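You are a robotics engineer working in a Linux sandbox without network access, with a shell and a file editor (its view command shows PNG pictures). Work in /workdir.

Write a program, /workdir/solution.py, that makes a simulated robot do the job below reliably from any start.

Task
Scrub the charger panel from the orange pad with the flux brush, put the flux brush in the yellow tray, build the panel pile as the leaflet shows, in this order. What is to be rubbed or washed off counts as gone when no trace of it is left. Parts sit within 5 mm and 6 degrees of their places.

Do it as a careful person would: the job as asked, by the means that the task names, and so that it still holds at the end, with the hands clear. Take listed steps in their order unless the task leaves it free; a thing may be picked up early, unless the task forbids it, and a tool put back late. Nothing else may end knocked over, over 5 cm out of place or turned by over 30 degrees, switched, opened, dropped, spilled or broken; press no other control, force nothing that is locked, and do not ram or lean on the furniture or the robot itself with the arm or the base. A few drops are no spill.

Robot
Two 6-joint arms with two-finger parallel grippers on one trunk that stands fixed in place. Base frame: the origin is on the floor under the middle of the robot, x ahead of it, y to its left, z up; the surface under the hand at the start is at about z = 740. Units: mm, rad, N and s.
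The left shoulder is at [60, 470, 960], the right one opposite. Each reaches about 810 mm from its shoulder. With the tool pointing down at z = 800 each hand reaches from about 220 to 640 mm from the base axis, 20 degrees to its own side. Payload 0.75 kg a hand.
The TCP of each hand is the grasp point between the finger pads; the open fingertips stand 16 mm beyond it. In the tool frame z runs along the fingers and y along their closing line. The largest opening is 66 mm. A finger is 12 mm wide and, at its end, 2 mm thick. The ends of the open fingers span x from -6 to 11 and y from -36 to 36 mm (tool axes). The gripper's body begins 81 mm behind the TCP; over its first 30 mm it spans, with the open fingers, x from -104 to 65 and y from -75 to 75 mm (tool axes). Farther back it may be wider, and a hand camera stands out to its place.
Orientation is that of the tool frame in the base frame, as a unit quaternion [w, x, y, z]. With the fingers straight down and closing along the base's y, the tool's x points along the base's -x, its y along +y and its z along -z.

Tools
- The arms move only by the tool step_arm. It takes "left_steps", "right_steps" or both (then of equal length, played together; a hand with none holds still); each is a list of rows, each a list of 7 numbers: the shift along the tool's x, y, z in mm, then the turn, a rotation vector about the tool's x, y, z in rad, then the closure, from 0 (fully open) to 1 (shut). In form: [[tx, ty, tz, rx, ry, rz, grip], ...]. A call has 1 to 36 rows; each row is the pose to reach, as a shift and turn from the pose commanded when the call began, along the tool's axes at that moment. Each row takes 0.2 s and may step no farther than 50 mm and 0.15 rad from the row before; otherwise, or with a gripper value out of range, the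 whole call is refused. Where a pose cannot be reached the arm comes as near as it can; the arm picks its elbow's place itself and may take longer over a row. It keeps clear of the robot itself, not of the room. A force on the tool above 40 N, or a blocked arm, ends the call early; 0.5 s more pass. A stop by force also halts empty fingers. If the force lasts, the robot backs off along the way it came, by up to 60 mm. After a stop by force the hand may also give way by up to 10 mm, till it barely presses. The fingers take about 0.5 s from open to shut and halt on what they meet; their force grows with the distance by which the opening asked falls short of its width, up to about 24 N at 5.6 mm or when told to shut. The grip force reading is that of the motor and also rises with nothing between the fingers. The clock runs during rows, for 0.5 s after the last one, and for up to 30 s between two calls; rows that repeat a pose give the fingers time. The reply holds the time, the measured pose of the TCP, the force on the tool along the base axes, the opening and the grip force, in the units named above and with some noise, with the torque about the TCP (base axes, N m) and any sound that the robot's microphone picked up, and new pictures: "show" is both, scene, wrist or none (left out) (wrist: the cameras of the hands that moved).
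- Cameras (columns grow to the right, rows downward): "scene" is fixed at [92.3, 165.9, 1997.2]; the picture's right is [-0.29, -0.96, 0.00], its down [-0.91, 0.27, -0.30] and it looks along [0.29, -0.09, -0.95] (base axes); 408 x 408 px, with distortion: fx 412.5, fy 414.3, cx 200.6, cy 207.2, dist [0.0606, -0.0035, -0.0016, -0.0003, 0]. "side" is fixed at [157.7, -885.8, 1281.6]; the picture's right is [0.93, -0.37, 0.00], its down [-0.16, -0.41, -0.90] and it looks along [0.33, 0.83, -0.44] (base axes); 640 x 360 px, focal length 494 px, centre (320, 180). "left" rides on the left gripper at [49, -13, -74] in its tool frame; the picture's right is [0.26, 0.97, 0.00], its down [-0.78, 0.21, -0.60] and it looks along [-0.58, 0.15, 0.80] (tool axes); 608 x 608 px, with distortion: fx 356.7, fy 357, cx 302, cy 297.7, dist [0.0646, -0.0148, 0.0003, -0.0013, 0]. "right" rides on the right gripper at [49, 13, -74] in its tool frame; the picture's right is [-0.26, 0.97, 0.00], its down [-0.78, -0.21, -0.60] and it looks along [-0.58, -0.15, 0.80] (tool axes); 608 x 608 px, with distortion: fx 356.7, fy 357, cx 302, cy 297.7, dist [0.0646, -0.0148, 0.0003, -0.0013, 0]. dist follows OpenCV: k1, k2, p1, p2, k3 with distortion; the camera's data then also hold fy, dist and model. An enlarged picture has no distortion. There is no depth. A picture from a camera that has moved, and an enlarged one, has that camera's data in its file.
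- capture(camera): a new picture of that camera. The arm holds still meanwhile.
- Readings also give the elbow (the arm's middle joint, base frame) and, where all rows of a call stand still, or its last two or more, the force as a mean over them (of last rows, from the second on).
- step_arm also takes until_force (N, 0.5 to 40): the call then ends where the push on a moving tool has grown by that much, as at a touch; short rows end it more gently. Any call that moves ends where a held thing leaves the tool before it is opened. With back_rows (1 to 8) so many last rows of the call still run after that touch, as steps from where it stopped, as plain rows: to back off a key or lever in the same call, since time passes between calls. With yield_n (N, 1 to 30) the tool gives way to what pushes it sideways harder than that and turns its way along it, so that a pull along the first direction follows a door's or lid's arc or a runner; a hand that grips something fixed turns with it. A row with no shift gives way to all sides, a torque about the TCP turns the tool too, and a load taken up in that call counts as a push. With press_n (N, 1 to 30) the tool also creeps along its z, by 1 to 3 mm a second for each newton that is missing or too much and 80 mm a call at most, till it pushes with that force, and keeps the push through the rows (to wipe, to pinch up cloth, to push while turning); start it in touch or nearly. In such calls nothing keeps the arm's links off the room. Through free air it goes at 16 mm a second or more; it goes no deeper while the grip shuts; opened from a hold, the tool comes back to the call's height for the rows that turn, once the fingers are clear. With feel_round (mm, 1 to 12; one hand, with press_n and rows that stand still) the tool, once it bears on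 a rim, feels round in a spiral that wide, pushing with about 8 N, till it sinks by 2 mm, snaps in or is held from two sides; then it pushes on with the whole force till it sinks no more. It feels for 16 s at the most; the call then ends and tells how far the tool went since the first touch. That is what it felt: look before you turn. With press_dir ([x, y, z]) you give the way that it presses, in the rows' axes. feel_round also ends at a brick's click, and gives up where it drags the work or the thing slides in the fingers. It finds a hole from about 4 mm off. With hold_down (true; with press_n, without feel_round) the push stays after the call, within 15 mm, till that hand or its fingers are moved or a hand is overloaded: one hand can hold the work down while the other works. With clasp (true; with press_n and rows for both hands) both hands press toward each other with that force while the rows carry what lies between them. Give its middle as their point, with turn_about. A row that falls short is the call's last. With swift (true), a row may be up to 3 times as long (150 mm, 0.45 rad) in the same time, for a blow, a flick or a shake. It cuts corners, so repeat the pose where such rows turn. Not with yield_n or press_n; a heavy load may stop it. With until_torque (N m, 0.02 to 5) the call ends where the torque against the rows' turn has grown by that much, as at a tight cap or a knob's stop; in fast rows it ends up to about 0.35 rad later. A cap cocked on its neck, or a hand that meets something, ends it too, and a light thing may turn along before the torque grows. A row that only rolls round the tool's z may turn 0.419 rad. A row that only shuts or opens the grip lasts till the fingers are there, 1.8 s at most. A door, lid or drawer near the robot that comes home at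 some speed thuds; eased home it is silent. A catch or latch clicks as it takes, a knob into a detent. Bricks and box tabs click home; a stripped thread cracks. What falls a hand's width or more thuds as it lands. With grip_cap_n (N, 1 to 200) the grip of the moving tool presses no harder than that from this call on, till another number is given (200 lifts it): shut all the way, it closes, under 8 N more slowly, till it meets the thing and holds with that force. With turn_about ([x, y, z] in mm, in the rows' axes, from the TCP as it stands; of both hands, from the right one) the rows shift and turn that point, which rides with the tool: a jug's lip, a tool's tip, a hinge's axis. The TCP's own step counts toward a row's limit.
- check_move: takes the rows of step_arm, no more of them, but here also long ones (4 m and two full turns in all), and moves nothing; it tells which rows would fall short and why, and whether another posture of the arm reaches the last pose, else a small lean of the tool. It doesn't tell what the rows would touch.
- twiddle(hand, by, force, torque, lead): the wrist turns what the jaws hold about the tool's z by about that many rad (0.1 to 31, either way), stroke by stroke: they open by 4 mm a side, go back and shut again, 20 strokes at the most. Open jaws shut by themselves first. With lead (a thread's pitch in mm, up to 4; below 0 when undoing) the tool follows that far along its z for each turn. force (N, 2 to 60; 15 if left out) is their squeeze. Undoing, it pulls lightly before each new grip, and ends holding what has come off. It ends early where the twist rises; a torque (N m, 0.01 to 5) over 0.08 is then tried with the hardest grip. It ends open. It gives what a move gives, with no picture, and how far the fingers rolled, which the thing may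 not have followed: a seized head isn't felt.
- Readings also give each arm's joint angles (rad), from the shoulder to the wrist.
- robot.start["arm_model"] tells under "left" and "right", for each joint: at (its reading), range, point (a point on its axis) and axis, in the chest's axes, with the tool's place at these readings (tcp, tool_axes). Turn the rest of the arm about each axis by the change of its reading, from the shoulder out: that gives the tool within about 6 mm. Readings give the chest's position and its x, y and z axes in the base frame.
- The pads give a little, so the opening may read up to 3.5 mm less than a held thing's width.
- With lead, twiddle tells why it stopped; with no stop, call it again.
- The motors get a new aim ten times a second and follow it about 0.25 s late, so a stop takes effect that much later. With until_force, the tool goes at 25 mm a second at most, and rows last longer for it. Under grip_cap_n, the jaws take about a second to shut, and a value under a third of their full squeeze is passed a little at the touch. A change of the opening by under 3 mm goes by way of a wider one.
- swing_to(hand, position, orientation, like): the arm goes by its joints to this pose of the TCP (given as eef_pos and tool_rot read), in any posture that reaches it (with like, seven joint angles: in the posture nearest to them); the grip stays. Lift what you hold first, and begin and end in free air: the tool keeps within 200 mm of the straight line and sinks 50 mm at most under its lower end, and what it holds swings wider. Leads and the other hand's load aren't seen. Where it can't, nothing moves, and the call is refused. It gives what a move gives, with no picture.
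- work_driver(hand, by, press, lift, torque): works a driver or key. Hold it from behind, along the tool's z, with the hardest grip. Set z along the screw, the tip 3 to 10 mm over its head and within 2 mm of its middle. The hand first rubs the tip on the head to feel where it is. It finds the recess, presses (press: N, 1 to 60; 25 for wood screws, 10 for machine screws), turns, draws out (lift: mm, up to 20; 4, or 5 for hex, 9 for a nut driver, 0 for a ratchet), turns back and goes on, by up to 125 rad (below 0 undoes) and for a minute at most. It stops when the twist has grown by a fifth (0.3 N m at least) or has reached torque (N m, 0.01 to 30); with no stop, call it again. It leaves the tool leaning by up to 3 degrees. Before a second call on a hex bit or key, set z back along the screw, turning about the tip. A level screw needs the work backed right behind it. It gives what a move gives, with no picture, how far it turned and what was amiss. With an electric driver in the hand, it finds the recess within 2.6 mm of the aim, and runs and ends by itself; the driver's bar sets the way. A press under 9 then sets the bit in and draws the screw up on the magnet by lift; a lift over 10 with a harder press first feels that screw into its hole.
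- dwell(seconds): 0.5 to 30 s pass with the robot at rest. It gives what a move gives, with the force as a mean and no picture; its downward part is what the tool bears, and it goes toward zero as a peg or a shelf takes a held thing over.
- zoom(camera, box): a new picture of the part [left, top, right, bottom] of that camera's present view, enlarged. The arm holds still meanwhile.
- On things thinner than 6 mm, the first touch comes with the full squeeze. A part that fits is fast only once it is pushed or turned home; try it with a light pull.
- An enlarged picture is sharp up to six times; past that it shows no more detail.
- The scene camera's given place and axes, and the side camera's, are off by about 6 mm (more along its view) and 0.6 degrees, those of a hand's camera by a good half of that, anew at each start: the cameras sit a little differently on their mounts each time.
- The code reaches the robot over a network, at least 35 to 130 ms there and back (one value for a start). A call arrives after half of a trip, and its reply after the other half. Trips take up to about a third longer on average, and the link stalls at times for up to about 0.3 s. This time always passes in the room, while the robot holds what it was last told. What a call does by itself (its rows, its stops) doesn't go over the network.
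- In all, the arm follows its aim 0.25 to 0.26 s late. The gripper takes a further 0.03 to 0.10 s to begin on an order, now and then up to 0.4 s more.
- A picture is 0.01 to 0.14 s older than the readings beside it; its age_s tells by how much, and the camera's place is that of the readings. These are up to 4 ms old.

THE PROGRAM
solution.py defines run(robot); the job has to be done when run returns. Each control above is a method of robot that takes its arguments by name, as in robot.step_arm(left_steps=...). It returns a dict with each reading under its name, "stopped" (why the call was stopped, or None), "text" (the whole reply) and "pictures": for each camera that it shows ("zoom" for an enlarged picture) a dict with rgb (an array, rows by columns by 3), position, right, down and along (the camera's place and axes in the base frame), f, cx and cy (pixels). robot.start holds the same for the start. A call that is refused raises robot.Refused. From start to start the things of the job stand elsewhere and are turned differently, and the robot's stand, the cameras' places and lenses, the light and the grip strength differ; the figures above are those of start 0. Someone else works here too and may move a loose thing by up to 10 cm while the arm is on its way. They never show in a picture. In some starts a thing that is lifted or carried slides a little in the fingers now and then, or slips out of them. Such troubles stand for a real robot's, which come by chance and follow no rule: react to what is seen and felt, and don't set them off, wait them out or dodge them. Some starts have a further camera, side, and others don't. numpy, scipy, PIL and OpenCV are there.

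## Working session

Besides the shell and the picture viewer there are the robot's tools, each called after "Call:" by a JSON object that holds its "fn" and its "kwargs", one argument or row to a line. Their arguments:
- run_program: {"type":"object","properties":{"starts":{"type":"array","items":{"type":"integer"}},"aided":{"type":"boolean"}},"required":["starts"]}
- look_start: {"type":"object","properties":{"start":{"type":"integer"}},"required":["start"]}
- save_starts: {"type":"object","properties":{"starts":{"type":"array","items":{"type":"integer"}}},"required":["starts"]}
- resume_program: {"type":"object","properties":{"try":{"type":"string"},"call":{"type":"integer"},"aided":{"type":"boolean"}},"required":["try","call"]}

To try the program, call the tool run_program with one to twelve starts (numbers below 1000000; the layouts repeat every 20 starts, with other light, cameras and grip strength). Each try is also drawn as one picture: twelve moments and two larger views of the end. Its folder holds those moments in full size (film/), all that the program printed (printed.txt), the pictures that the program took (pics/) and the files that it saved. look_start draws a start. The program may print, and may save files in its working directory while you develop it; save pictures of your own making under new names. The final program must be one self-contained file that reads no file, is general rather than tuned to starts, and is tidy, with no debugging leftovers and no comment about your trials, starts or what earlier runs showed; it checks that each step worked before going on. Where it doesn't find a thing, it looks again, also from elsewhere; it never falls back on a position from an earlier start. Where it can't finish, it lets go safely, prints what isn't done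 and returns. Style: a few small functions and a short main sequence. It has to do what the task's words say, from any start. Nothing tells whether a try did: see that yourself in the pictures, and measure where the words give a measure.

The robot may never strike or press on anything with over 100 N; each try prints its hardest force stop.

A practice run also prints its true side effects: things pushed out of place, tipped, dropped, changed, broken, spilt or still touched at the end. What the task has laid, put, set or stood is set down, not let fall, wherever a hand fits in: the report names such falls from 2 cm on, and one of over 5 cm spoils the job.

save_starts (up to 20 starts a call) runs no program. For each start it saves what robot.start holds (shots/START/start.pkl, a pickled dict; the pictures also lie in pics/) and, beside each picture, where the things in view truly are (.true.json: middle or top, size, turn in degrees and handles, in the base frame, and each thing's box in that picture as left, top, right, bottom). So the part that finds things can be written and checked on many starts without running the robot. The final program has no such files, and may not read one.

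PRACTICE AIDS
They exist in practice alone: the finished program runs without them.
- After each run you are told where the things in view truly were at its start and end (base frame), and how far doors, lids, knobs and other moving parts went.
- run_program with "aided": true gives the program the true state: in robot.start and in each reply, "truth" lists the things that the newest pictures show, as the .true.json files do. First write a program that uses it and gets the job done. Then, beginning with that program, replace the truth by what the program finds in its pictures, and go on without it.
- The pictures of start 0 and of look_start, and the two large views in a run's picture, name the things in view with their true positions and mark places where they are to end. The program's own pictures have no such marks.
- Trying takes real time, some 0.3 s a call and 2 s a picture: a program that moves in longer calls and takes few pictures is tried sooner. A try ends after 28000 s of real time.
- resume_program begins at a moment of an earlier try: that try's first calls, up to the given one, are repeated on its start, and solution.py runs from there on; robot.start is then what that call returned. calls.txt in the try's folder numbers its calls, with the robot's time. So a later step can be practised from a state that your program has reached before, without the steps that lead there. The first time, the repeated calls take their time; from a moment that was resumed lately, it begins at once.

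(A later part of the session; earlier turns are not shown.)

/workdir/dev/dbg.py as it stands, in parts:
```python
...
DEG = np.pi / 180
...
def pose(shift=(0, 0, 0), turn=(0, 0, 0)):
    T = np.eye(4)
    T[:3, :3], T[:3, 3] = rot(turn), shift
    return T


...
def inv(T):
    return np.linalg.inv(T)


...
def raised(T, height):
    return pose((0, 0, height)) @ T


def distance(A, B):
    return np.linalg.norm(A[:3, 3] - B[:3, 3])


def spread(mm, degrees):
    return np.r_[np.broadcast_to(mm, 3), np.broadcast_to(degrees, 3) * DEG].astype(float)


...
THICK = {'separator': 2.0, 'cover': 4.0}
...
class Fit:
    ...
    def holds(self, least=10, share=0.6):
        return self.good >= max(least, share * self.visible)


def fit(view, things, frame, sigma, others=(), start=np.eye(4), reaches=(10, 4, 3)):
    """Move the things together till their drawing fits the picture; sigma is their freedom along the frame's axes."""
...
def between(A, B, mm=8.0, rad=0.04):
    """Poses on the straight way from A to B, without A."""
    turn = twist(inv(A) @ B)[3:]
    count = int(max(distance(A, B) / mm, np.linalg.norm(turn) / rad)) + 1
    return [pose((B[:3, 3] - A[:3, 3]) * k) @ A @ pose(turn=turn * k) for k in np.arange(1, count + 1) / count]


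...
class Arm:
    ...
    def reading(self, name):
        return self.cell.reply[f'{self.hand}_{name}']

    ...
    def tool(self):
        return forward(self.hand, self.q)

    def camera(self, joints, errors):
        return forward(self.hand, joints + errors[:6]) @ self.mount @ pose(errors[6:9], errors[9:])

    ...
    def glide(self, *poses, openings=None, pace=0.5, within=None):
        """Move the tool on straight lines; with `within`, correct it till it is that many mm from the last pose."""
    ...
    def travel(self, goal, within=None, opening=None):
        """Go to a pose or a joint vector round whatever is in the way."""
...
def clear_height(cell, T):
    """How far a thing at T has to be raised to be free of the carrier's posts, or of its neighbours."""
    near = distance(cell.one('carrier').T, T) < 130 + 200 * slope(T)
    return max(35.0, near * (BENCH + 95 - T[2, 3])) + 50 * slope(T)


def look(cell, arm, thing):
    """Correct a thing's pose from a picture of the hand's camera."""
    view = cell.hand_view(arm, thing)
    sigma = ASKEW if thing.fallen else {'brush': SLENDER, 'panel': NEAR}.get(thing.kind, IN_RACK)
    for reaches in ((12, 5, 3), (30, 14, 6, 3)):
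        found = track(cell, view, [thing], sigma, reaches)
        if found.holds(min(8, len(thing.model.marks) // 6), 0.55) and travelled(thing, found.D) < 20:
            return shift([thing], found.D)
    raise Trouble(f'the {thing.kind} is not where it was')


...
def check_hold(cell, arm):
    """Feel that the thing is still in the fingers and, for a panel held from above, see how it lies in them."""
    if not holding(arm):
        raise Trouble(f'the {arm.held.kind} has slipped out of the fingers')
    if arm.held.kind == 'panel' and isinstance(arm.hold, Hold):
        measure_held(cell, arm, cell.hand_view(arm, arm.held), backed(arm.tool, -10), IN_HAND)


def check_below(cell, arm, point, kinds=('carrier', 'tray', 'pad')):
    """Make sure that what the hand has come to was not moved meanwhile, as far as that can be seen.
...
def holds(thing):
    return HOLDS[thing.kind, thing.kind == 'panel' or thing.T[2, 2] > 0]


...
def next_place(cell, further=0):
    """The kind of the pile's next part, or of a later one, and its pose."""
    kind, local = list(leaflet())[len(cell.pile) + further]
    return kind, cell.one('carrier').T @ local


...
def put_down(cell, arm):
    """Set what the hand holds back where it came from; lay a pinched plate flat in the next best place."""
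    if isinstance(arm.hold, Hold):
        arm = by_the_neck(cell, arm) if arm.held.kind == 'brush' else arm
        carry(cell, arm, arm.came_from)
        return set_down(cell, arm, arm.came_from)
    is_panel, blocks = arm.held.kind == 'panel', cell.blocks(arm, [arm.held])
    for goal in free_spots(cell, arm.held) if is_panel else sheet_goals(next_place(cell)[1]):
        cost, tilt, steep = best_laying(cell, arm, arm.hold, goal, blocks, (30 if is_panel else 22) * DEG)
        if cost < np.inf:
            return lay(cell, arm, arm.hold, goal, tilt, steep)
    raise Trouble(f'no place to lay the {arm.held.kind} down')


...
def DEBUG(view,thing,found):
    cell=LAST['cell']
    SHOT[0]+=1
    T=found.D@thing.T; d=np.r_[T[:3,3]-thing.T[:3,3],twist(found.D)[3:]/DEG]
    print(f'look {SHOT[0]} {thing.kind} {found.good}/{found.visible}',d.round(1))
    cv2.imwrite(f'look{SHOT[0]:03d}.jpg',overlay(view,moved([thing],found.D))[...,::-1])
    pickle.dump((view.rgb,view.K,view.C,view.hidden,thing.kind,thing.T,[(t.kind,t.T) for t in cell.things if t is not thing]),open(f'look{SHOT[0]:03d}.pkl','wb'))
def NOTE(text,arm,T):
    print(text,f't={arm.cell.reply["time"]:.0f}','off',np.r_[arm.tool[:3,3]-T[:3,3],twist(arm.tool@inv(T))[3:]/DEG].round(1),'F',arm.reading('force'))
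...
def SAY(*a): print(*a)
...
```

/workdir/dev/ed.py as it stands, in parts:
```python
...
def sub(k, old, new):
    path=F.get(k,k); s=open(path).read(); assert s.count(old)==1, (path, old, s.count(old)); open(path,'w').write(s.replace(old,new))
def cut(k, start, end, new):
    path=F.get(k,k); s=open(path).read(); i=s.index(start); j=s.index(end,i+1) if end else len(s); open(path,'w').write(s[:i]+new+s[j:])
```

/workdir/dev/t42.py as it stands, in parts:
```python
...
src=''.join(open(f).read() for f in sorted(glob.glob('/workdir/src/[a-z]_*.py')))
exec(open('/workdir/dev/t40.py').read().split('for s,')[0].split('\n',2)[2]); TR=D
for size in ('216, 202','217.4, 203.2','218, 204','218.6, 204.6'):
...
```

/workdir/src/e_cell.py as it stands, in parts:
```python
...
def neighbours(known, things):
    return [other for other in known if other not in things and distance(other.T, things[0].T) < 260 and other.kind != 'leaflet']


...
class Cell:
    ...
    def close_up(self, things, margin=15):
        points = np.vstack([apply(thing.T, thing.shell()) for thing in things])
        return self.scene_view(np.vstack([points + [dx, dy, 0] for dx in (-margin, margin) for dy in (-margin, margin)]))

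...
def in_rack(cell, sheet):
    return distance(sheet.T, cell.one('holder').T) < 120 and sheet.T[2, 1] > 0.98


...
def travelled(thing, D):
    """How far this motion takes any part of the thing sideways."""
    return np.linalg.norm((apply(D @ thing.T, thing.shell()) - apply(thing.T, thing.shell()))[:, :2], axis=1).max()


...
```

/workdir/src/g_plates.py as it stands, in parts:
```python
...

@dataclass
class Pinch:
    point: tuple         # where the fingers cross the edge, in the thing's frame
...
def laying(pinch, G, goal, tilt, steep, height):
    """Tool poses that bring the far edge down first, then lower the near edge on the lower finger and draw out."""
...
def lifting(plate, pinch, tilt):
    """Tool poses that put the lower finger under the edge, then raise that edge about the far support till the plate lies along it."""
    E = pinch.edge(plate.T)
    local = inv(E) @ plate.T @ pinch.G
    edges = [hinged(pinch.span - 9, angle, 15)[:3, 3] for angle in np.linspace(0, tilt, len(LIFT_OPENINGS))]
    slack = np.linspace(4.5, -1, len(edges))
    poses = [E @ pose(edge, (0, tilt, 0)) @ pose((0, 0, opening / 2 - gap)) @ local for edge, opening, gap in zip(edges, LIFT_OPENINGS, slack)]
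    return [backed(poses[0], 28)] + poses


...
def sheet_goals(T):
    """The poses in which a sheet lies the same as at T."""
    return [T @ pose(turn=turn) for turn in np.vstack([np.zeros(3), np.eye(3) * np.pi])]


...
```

View /tmp/a.png

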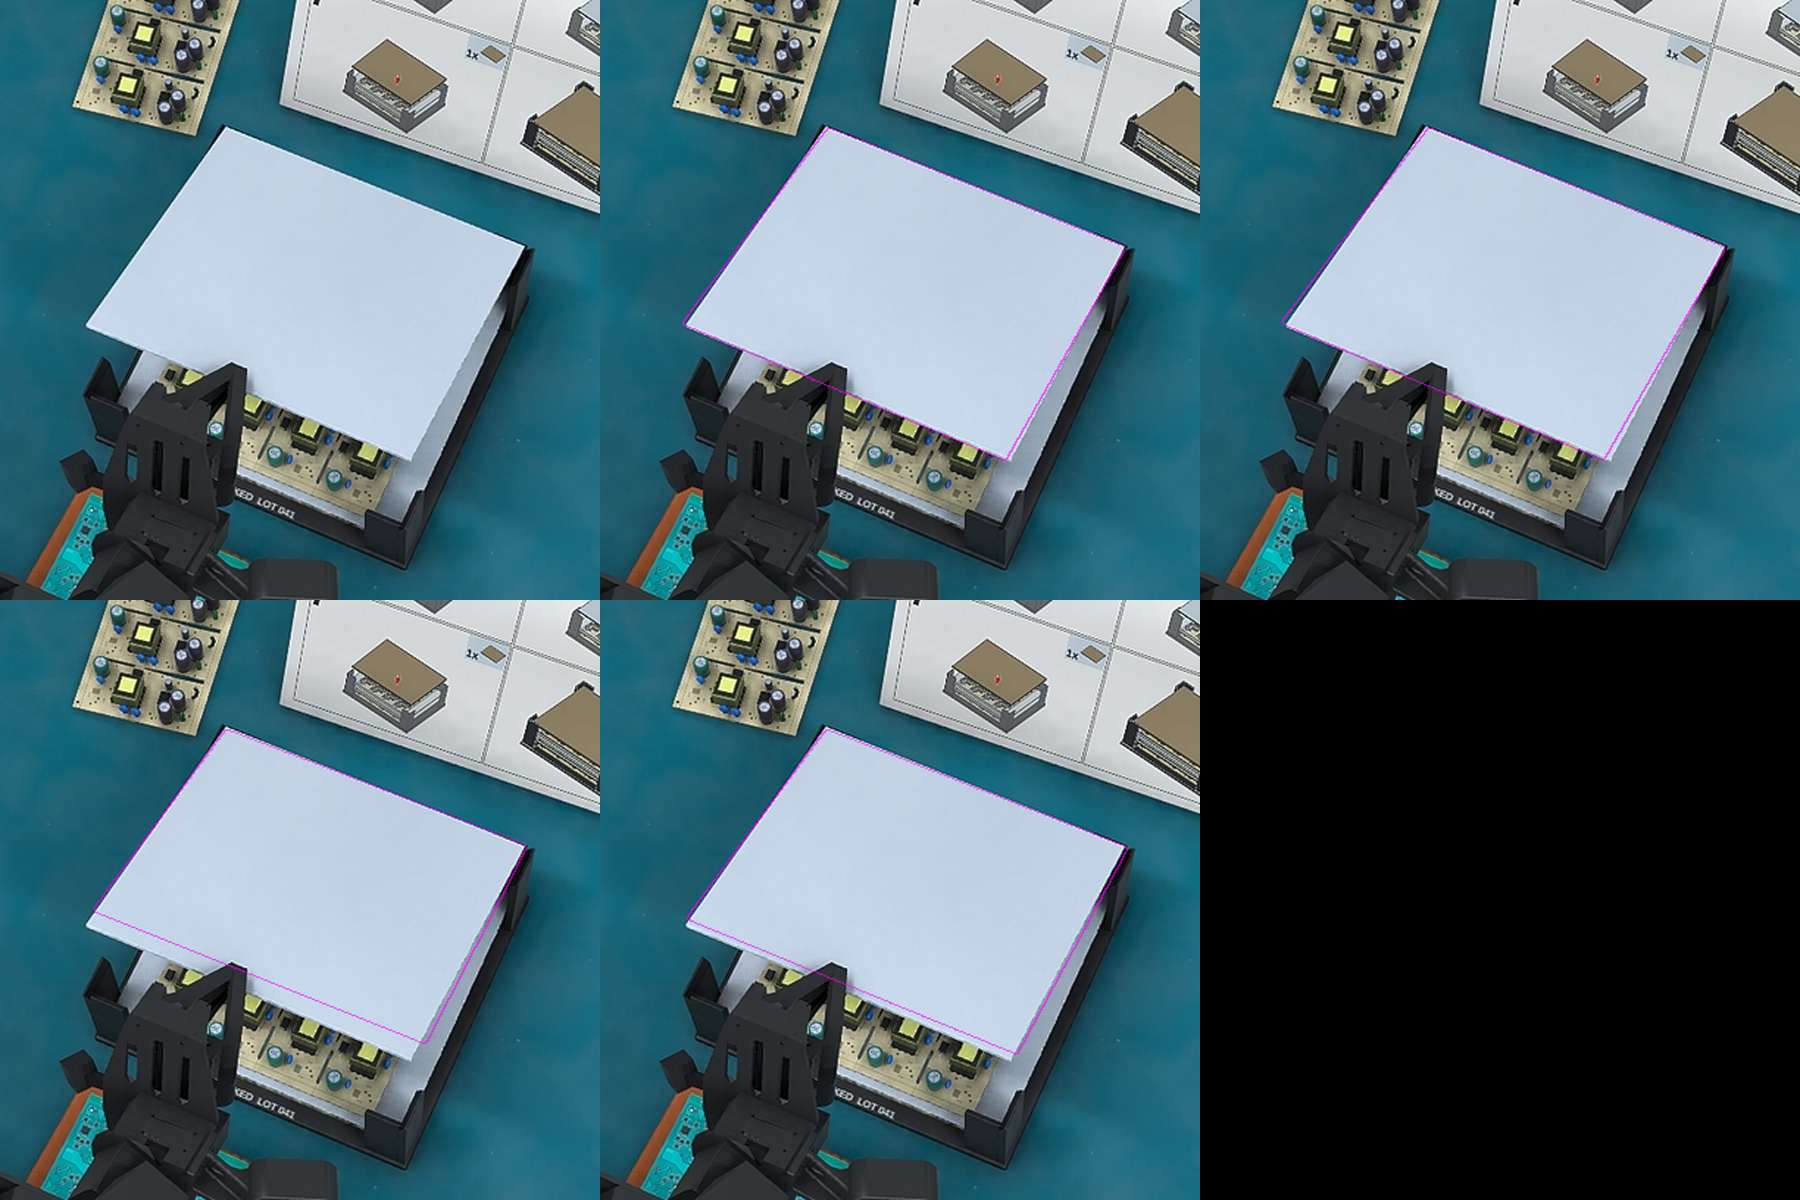

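```bash
cd /workdir && sed -n '/    def glide/,/    def grip/p' src/d_arm.py; grep -n "held.T" src/d_arm.py src/e_cell.py; sed -n '/^def lay(/,/^LIFT/p' src/g_plates.py; sed -n '/^def in_rack/,/^def open_groups/p' src/e_cell.py; sed -n '/^def carrier_model/,/^def /p' src/b_models.py
```

```text
    def glide(self, *poses, openings=None, pace=0.5, within=None):
        """Move the tool on straight lines; with `within`, correct it till it is that many mm from the last pose."""
        legs = [between(A, B) for A, B in zip((self.tool,) + poses, poses)]
        path = [inverse(self.hand, T, SLACK) for leg in legs for T in leg]
        if any(q is None for q in path) or np.abs(np.diff([self.q] + path, axis=0)).max() > 1:
            raise Trouble(f'the {self.hand} arm cannot reach')
        if openings is not None:
            openings = np.interp(np.arange(len(path)) + 1, np.cumsum([0] + [len(leg) for leg in legs]), [self.opening, *openings])
        self.follow(path, openings, pace)
        if within:
            self.settle(path[-1], within)

    def grip(self, opening):
src/e_cell.py:51:                arm.held.T = arm.tool @ arm.in_hand
def lay(cell, arm, pinch, goal, tilt, steep):
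    def poses():
        return laying(pinch, inv(arm.in_hand), goal, tilt, steep, clear_height(cell, goal))

    arm.travel(poses()[0])
    check_below(cell, arm, goal[:3, 3])
    check_hold(cell, arm)
    measure_held(cell, arm, cell.close_up([arm.held]), arm.held.T, spread((12, 12, 0.4), (0.3, 0.3, 6)))
    above, down, low, free, out, away = poses()
    arm.glide(raised(above, -12), pace=0.3, within=1.0)
    NOTE('above', arm, raised(above, -12))
    for T in between(raised(above, -12), raised(down, 1), 22):
        arm.glide(T, pace=0.15)
        NOTE('down', arm, T)
    check_hold(cell, arm)
    arm.held.T, arm.held = goal, None
    way = between(down, low, 4, 0.02)
    arm.glide(*way, openings=np.minimum(np.linspace(4, 1.3 * WIDE, len(way)), WIDE), pace=0.2)
    NOTE('low', arm, low)
    SNAP(cell, arm)
    arm.glide(free, pace=0.1)
    NOTE('free', arm, free)
    held_up = arm.tool[2, 3] - free[2, 3]
    arm.glide(raised(out, held_up * (held_up > 4.5)), pace=0.2)
    arm.glide(away, pace=0.4)


LIFT_OPENINGS = np.linspace(36, 6, 7)
def in_rack(cell, sheet):
    return distance(sheet.T, cell.one('holder').T) < 120 and sheet.T[2, 1] > 0.98


def open_groups(cell):
def carrier_model():
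    parts = [prism(rect(0, 0, 218, 204), 0, FLOOR, (48, 48, 55), BLACK),
             prism(rect(0, -96, 62, 4.5), FLOOR, FLOOR + 0.1, (150, 150, 155))]
    marks, blocks = rim(rect(0, 0, 218, 204), FLOOR / 2, 18), [((-109, -102, 0), (109, 102, FLOOR))]
    for sx, sy in itertools.product((-1, 1), repeat=2):
        for wing, flare in ((rect(92.5 * sx, 96.5 * sy, 25, 3), (0, 4 * sy)), (rect(103.5 * sx, 85.5 * sy, 3, 25), (4 * sx, 0))):
            parts += [prism(wing, z, z + 16, BLACK) for z in (FLOOR, 20, 36, 52)] + [prism(wing, 68, 76, BLACK, lean=flare)]
            both = np.r_[wing, wing + flare]
            blocks.append(((*both.min(0), 0), (*both.max(0), 76)))
    return Model(parts, marks, blocks)


def brush_model():
```

```bash
cd /workdir && python - <<'E'
import sys; sys.path.insert(0,'/workdir/dev')
from ed import *
cut('g','def lay(cell, arm, pinch, goal, tilt, steep):',"    arm.held.T, arm.held = goal, None\n    way = between",'''def see_plate(cell, arm):
    """Where the scene camera shows the held plate, which may have turned in the fingers."""
    plate, hub = arm.held, pose(arm.tool[:3, 3])
    view, others, best = cell.close_up([plate], 30), neighbours(cell.things, [plate]), Fit(np.eye(4))
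    for angle, reach in [(0, 14), (0, 38)] + [(angle, 14) for angle in (5, -5, 10, -10, 15, -15, 20, -20)]:
        turned = hub @ pose(turn=plate.T[:3, 2] * angle * DEG) @ inv(hub)
        found = fit(view, [plate], plate.T, IN_PINCH, others, turned, (reach, 12, 5, 3))
        best = found if found.good > best.good and distance(found.D @ plate.T, plate.T) < 45 else best
        if best.holds(7, 0.87):
            break
    DEBUG(view, plate, best)
    return best


def aim_plate(cell, arm, poses):
    """Correct how the plate lies in the fingers, and after a large correction look once more."""
    for _ in range(3):
        check_hold(cell, arm)
        found = see_plate(cell, arm)
        if not found.holds(7):
            return
        correction, arm.held.T = travelled(arm.held, found.D), found.D @ arm.held.T
        arm.in_hand = inv(arm.tool) @ arm.held.T
        if correction < 6:
            return
        arm.glide(poses()[0], pace=0.3, within=1.5)


def caught(cell, arm, T):
    """Whether the held sheet is not where the tool pose T should have brought it, as when a corner rests on a post."""
    found, sheet = see_plate(cell, arm), arm.held
    seen = replace(sheet, T=found.D @ sheet.T)
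    SAY('caught?', found.good, found.visible, travelled(seen, T @ arm.in_hand @ inv(seen.T)), arm.width, arm.reading('grip_width'))
    return not found.holds(7, 0.7) or travelled(seen, T @ arm.in_hand @ inv(seen.T)) > 6


def lay(cell, arm, pinch, goal, tilt, steep):
    """Bring the plate's far edge down, anew if it catches on the way, then lower the near edge and draw the fingers out."""
    def poses():
        return laying(pinch, inv(arm.in_hand), goal, tilt, steep, clear_height(cell, goal))

    arm.travel(poses()[0])
    for retries in (2, 1, 0):
        aim_plate(cell, arm, poses)
        check_below(cell, arm, goal[:3, 3])
        above, down, low, free, out, away = poses()
        arm.glide(raised(above, -12), pace=0.3, within=1.0)
        NOTE('above', arm, raised(above, -12))
        for T in between(raised(above, -12), raised(down, 1), 22):
            arm.glide(T, pace=0.15)
            NOTE('down', arm, T)
        check_hold(cell, arm)
        if not retries or arm.held.kind == 'panel' or not caught(cell, arm, down):
            break
        arm.glide(above, pace=0.2)
''')
sub('g',"""@dataclass
class Pinch:""","""IN_PINCH = spread((12, 12, 0.4), (0.3, 0.3, 6))


@dataclass
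class Pinch:""")
sub('g',"slack = np.linspace(4.5, -1, len(edges))","slack = np.linspace(4.5 if plate.kind == 'panel' else 9, -1, len(edges))")
sub('f','''    """Correct a thing's pose from a picture of the hand's camera."""
''','''    """Correct a thing's pose from a picture of the hand's camera; a lying sheet is seen too nearly edge on for that."""
    if thing.kind in THICK and not in_rack(cell, thing):
        return
''')
sub('j',"else sheet_goals(next_place(cell)[1]):","else sorted(sheet_goals(next_place(cell)[1]), key=partial(snag_cost, cell, arm.hold)):")
E
sed -n '/^def lay(/,/^LIFT/p' src/g_plates.py | tail -22; cat dev/ed.py; grep -h -A4 "^above" runs/050_start{85,72}/debug.txt runs/053_start87/debug.txt | grep -E "^(above|down)" | cut -c1-70 | head -40; sed -n '/^def find_again/,/^def stow/p' src/e_cell.py
```

```text
        arm.glide(raised(above, -12), pace=0.3, within=1.0)
        NOTE('above', arm, raised(above, -12))
        for T in between(raised(above, -12), raised(down, 1), 22):
            arm.glide(T, pace=0.15)
            NOTE('down', arm, T)
        check_hold(cell, arm)
        if not retries or arm.held.kind == 'panel' or not caught(cell, arm, down):
            break
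        arm.glide(above, pace=0.2)
    arm.held.T, arm.held = goal, None
    way = between(down, low, 4, 0.02)
    arm.glide(*way, openings=np.minimum(np.linspace(4, 1.3 * WIDE, len(way)), WIDE), pace=0.2)
    NOTE('low', arm, low)
    SNAP(cell, arm)
    arm.glide(free, pace=0.1)
    NOTE('free', arm, free)
    held_up = arm.tool[2, 3] - free[2, 3]
    arm.glide(raised(out, held_up * (held_up > 4.5)), pace=0.2)
    arm.glide(away, pace=0.4)


LIFT_OPENINGS = np.linspace(36, 6, 7)
import os
os.chdir('/workdir/src')
F={k[0]:k for k in os.listdir('.') if k.endswith('.py')}
def sub(k, old, new):
    path=F.get(k,k); s=open(path).read(); assert s.count(old)==1, (path, old, s.count(old)); open(path,'w').write(s.replace(old,new))
def cut(k, start, end, new):
    path=F.get(k,k); s=open(path).read(); i=s.index(start); j=s.index(end,i+1) if end else len(s); open(path,'w').write(s[:i]+new+s[j:])
above t=460 off [-0.6 -0.3  0.3  0.   0.1  0. ] F [3.6, -10.8, -8.2]
down t=462 off [-0.4  0.9 -0.2 -0.1  0.4 -0.1] F [-4.1, 6.9, 5.5]
down t=463 off [-0.   0.4  0.6  0.   0.2 -0.2] F [-3.4, 7.5, 5.1]
down t=465 off [ 0.1  0.3 -0.3  0.1  0.3 -0.1] F [-3.4, 6.5, 5.5]
above t=590 off [ 0.2 -0.3 -0.4  0.   0.2 -0.3] F [-0.9, 2.1, 2.5]
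down t=591 off [-0.   0.2 -0.4  0.2  0.   0. ] F [-3.8, 7.3, 5.9]
down t=593 off [-0.1  0.3 -0.6  0.2  0.   0.2] F [-2.2, 7.0, 6.6]
above t=742 off [ 0.5 -0.  -0.3  0.1 -0.1  0.2] F [4.7, -3.7, -10.4]
down t=744 off [ 1.2  0.1  1.2 -0.2 -0.4  0.1] F [-3.9, 6.0, 4.9]
down t=745 off [ 0.2  0.2  0.5  0.  -0.3  0.3] F [-5.7, 6.9, 5.9]
above t=827 off [ 0.1  0.1 -0.7  0.   0.2 -0. ] F [0.3, 0.8, -1.7]
down t=828 off [ 0.   0.7 -0.4  0.2  0.1  0. ] F [-2.7, 9.0, 6.2]
down t=830 off [-0.6 -0.  -0.4  0.1  0.1  0.1] F [-2.4, 7.9, 6.1]
above t=569 off [ 0.7  0.4 -0.4 -0.3  0.1 -0. ] F [-3.0, 5.6, 5.0]
down t=570 off [-1.4  1.1 -0.8 -0.1  0.3  0.2] F [-3.3, 7.7, 4.9]
down t=572 off [-1.6  0.6  0.4 -0.2  0.  -0. ] F [-4.2, 6.6, 4.8]
down t=574 off [-0.5  0.5 -0.5 -0.1  0.3 -0.1] F [-3.8, 8.1, 6.0]
above t=774 off [-0.5 -0.5 -0.2 -0.3 -0.1 -0.2] F [-1.1, 2.8, -3.4]
down t=775 off [ 1.1 -0.9  1.6 -0.9 -0.2  0.3] F [-7.1, 10.0, 6.8]
down t=777 off [-1.6 -3.6  3.5 -1.3 -0.6  0.2] F [-7.4, 9.8, 8.3]
above t=925 off [-0.7 -0.3 -0.3  0.1  0.1 -0.2] F [-3.2, -9.0, 4.0]
down t=927 off [-0.6 -0.  -0.2 -0.1  0.1 -0.1] F [-3.7, -10.5, 4.7]
down t=928 off [ 0.3  0.8 -0.3  0.1  0.1  0.1] F [-2.2, -4.3, 2.8]
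above t=1025 off [-0.2 -0.5  0.6 -0.6 -0.1 -0. ] F [4.0, -5.5, -8.6]
down t=1027 off [ 1.4  1.   0.1 -0.6 -0.3 -0. ] F [-4.3, 5.5, 5.3]
down t=1028 off [ 0.8 -0.1  1.4 -0.7 -0.3  0.1] F [-4.0, 7.7, 6.0]
above t=540 off [-0.1  0.2 -0.5 -0.1 -0.2 -0. ] F [9.0, -18.4, -8.7]
down t=542 off [-0.6  0.8 -0.7 -0.1 -0.1  0. ] F [-6.9, 12.9, 5.2]
down t=543 off [-0.2  0.  -0.4 -0.2 -0.1 -0. ] F [-6.1, 10.4, 4.1]
down t=545 off [ 0.7 -0.3  0.4 -0.  -0.1 -0.3] F [-6.1, 9.4, 5.6]
above t=703 off [-0.6 -0.  -0.2 -0.   0.1 -0.1] F [-5.6, 11.7, 4.3]
down t=705 off [-0.3  0.4 -0.3  0.3  0.1  0.2] F [-6.6, 13.9, 5.7]
down t=706 off [ 1.3 -1.2  1.5 -0.4 -0.   0. ] F [-2.4, 1.6, 3.1]
above t=793 off [-0.2 -0.1  0.1  0.   0.1 -0. ] F [0.8, 1.4, 2.1]
down t=794 off [ 0.3  0.  -0.5 -0.3 -0.1  0.2] F [-2.7, -6.1, 4.7]
down t=795 off [ 0.2 -0.3  0.2 -0.1 -0.1 -0. ] F [-3.6, -9.0, 5.1]
above t=877 off [ 0.4  0.4 -0.1  0.3 -0.   0.1] F [-2.1, 4.8, -3.4]
down t=879 off [-1.6 -2.6  5.1 -0.3 -0.  -0.1] F [-5.4, 9.0, 6.0]
down t=880 off [-0.5 -1.9  3.6 -0.5 -0.   0.1] F [-5.3, 9.7, 6.5]
def find_again(cell, things, known):
    """Search for things that were moved or have fallen: first where it is likeliest, then at large, then from the hands."""
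    first, yaw = things[0], yaw_of(things[0].T)
    group = [(thing.kind, inv(flat(*first.T[:2, 3], yaw)) @ thing.T) for thing in things]
    for attempt, view in enumerate(lookouts(cell)):
        if first.kind in RESTING:
            guesses = loose_candidates(cell, view if attempt else view.changed_since(cell.earlier), first, LEANS[1:] if attempt < 2 else [])
        else:
            guesses = candidates(view, group, *(EVERYWHERE if attempt else (first.T[:2, 3], 130, yaw + np.arange(-30, 31, 5) * DEG)))
        for found, _ in discover(cell, guesses, known):
            first.fallen = found[0].fallen
            shift(things, found[0].T @ inv(first.T))
            return True
    print(f'The {first.kind} was not found again.')
    return False


def refresh(cell):
    """Look at everything anew. What seems gone may only lie under a fallen thing."""
    lost = [things for things in open_groups(cell) if not follow_up(cell, things)]
    lost.sort(key=lambda things: (not things[0].fallen, things[0].kind in RESTING))
    for number, things in enumerate(lost):
        covered = any(first.fallen and first.kind in THICK and distance(first.T, things[0].T) < 150 for first, *_ in lost[:number])
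        if not (number and follow_up(cell, things) or covered):
            find_again(cell, things, cell.but(sum(lost[number:], cell.pile[:len(cell.pile) // 3 * 3])))
    top = cell.pile[-1:]
    if lost and top and top[0].kind in THICK and not follow_up(cell, top) and find_again(cell, top, cell.but(top)):
        cell.pile.pop()


def stow(arm):
```

```bash
cd /workdir; wc -l src/*.py; cat build.sh; cat dev/debug.py; cat dev/final.py
```

```text
    73 src/a_base.py
   167 src/b_models.py
   219 src/c_vision.py
   282 src/d_arm.py
   405 src/e_cell.py
   255 src/f_panels.py
   259 src/g_plates.py
   202 src/h_brush.py
   175 src/i_pile.py
    94 src/j_main.py
  2131 total
#!/bin/sh
# build.sh [extra.py]: join src/*.py (and an experiment) into solution.py
cd /workdir; cat src/[a-z]_*.py $1 > solution.py


import pickle, time, traceback
np.set_printoptions(precision=2, suppress=True, linewidth=170)
def truth_errors(cell, truth):
    names={'panel':'charger panel','carrier':'panel carrier','brush':'flux brush','tray':'yellow tray','pad':'orange pad','holder':'sheet holder','separator':'separator sheet','cover':'cardboard cover','leaflet':'leaflet'}
    out=[]
    for t in cell.things:
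        c=[u for u in truth if u['name']==names[t.kind] and 'centre' in u]
        if c:
            u=min(c,key=lambda u:np.linalg.norm(u['centre'][:2]-t.T[:2,3]))
            out.append(f"{t.kind[:4]} {np.round(t.T[:2,3]-u['centre'][:2],1)} {(yaw_of(t.T)/DEG-u['yaw']+180)%360-180:.1f}")
    print('; '.join(out))
def save_state(cell,name='state.pkl'):
    pickle.dump(dict(things=[(t.kind,t.T) for t in cell.things],pile=[cell.things.index(t) for t in cell.pile],
        plain={k:getattr(cell,k) for k in ('furniture','area','calibrated','scene','scene_error')},first=cell.earlier and vars(cell.earlier),
        arms=[dict({k:getattr(a,k) for k in ('errors','mount','sent','bias','band','heading','opening','in_hand','width','came_from')},
                   held=cell.things.index(a.held) if a.held else None,hold=a.hold and (type(a.hold).__name__,vars(a.hold))) for a in cell.arms],
        reply={k:v for k,v in cell.reply.items() if k!='pictures'}),open(name,'wb'))
def first_of(path,cell):
    import glob,json,os
    f=sorted(glob.glob(os.path.dirname(path)+'/pics/*_zoom.json'))[0]; d=json.load(open(f)); d['rgb']=cv2.imread(f[:-4]+'png')[...,::-1].copy()
    return View.of(d,camera_pose(cell.scene))
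def load_state(robot,path):
    s=pickle.load(open(path,'rb'))
    robot.start.setdefault('pictures',{})
    for k in ('scene','left','right'): robot.start['pictures'].setdefault(k,s['plain']['scene'])
    for k,v in s['reply'].items(): robot.start.setdefault(k,v)
    cell=Cell(robot); cell.things=[Thing(*t) for t in s['things']]; cell.pile=[cell.things[i] for i in s['pile']]
    for k,v in s['plain'].items(): setattr(cell,k,v)
    cell.first_view=cell.earlier=View(**s['first']) if s.get('first') else first_of(path,cell)
    for a,d in zip(cell.arms,s['arms']):
        for k,v in d.items(): setattr(a,k,v)
        if a.held is not None: a.held=cell.things[a.held]
        a.hold=globals()[a.hold[0]](**a.hold[1]) if a.hold and a.held else None
    return cell
SHOT=[0]
def overlay(view,things):
    drawn,owner=draw(view,things); im=view.rgb.copy()
    e=cv2.Canny(drawn,60,120)>0; im[e]=(im[e]*0.4+np.array([255,0,255])*0.6); return im
def DEBUG(view,thing,found):
    cell=LAST['cell']
    SHOT[0]+=1
    T=found.D@thing.T; d=np.r_[T[:3,3]-thing.T[:3,3],twist(found.D)[3:]/DEG]
    print(f'look {SHOT[0]} {thing.kind} {found.good}/{found.visible}',d.round(1))
    cv2.imwrite(f'look{SHOT[0]:03d}.jpg',overlay(view,moved([thing],found.D))[...,::-1])
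    pickle.dump((view.rgb,view.K,view.C,view.hidden,thing.kind,thing.T,[(t.kind,t.T) for t in cell.things if t is not thing]),open(f'look{SHOT[0]:03d}.pkl','wb'))
def NOTE(text,arm,T):
    print(text,f't={arm.cell.reply["time"]:.0f}','off',np.r_[arm.tool[:3,3]-T[:3,3],twist(arm.tool@inv(T))[3:]/DEG].round(1),'F',arm.reading('force'))
def TRUTH(reply,*names):
    for t in reply.get('truth',[]):
        if 'centre' in t and any(n in t['name'] for n in names): print('   true',t['name'],t['centre'],t['yaw'],t['tilt'],t['foot_top_z'])
def LOG(arm,q,off):
    print('  err',((arm.q-q)*1000).round(1),'cmd-read',((arm.sent-arm.read_joints()+sag(arm.q))*1000).round(1),'head',arm.heading.astype(int),np.linalg.norm(off[:3]).round(1))
def SNAP(cell,arm):
    SHOT[0]+=1
    r=cell.call('capture',camera=arm.hand); cv2.imwrite(f'look{SHOT[0]:03d}.jpg',r['pictures'][arm.hand]['rgb'][...,::-1]); print('snap',SHOT[0])
LAST={}
_call=Cell.call
def _spy(cell,name,**k):
    LAST['cell']=cell; r=_call(cell,name,**k); LAST['n']=LAST.get('n',0)+1
    if 'time' in r and name!='zoom':
        h='left' if 'left_steps' in k or k.get('hand',k.get('camera'))=='left' else 'right'
        extra=[l for l in r.get('text','').split('\n') if not l.startswith(('left_','right_','time','chest','left joints','right joints'))]
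        open('log.txt','a').write(f"{r['time']} {name} {h} n={len(k.get(h+'_steps',[]))} pos={r[h+'_eef_pos']} q={r[h+'_joint angles']} F={r[h+'_force']} w={r[h+'_grip_width']} {extra}\n")
    if 'truth' in r: LAST['truth']=r['truth']
    if r.get('sound') or 'thud' in r.get('text','') : print('SOUND',r.get('sound'),r['text'][-200:])
    return r
Cell.call=_spy
def TRUE(cell):
    ts=[t for t in LAST.get('truth',[]) if 'centre' in t]
    c=[t for t in ts if t['name']=='panel carrier']
    if not c: return
    C=flat(*c[0]['centre'][:2],c[0]['yaw']*DEG)
    print('   TRUE carrier',c[0]['centre'],c[0]['yaw'],[(t['name'][:4],apply(inv(C),t['centre']).round(1).tolist(),round(t['yaw']-c[0]['yaw'],1),t['tilt']) for t in ts if t is not c[0] and np.linalg.norm(np.subtract(t['centre'],c[0]['centre'])[:2])<130])
def SAY(*a): print(*a)
def STEP(cell,number):
    print(f'===== step {number} t={cell.reply["time"]} calls={LAST.get("n",0)} cpu={time.process_time():.0f} wall={time.strftime("%H:%M:%S")}'); save_state(cell,f'state{number}.pkl')
import builtins
def print(*a,**k):
    with open('debug.txt','a') as f: builtins.print(*a,file=f)
    if a and str(a[0]).startswith(('Trouble','Not done','The ')): builtins.print(*a)
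"""final.py: join src/*.py without the debugging hooks into solution.py, and list names that are never used."""
import ast, glob, re, collections
src = ''.join(open(f).read() for f in sorted(glob.glob('/workdir/src/[a-z]_*.py')))
hook = re.compile(r'^\s*(DEBUG|NOTE|SNAP|SAY|TRUE|STEP)\(')
text = ''.join(l for l in src.splitlines(True) if not hook.match(l))
text = re.sub(r'\n{4,}', '\n\n\n', text)
tree = ast.parse(text)
assert not re.search(r'DEBUG|NOTE|SNAP|SAY|TRUE|STEP\(', text)
uses = collections.Counter(n.id for n in ast.walk(tree) if isinstance(n, ast.Name) and isinstance(n.ctx, ast.Load))
attrs = collections.Counter(n.attr for n in ast.walk(tree) if isinstance(n, ast.Attribute) and isinstance(n.ctx, ast.Load))
for n in ast.walk(tree):
    if isinstance(n, (ast.FunctionDef, ast.ClassDef)) and not uses[n.name] and not attrs[n.name] and not n.name.startswith('__'):
        print('unused def', n.name)
    if isinstance(n, (ast.Import, ast.ImportFrom)):
        for a in n.names:
            if not uses[a.asname or a.name]: print('unused import', a.name)
    if isinstance(n, ast.FunctionDef):
        loads = {m.id for m in ast.walk(n) if isinstance(m, ast.Name) and isinstance(m.ctx, ast.Load)}
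        stores = {m.id for m in ast.walk(n) if isinstance(m, ast.Name) and isinstance(m.ctx, ast.Store)} | {a.arg for a in n.args.args}
        for name in stores - loads - {'_', 'self', 'cls'}: print('unused in', n.name, ':', name)
for n in tree.body:
    if isinstance(n, ast.Assign):
        for m in ast.walk(n.targets[0]):
            if isinstance(m, ast.Name) and not uses[m.id]: print('unused global', m.id)
import builtins
defined = {n.id for n in ast.walk(tree) if isinstance(n, ast.Name) and isinstance(n.ctx, ast.Store)} | set(dir(builtins))
defined |= {n.name for n in ast.walk(tree) if isinstance(n, (ast.FunctionDef, ast.ClassDef, ast.ExceptHandler))} | {n.arg for n in ast.walk(tree) if isinstance(n, ast.arg)}
defined |= {a.asname or a.name for n in ast.walk(tree) if isinstance(n, (ast.Import, ast.ImportFrom)) for a in n.names}
print('undefined', set(uses) - defined)
open('/workdir/solution.py', 'w').write(text)
print(len(text.splitlines()), 'lines, longest', max(map(len, text.splitlines())))
```

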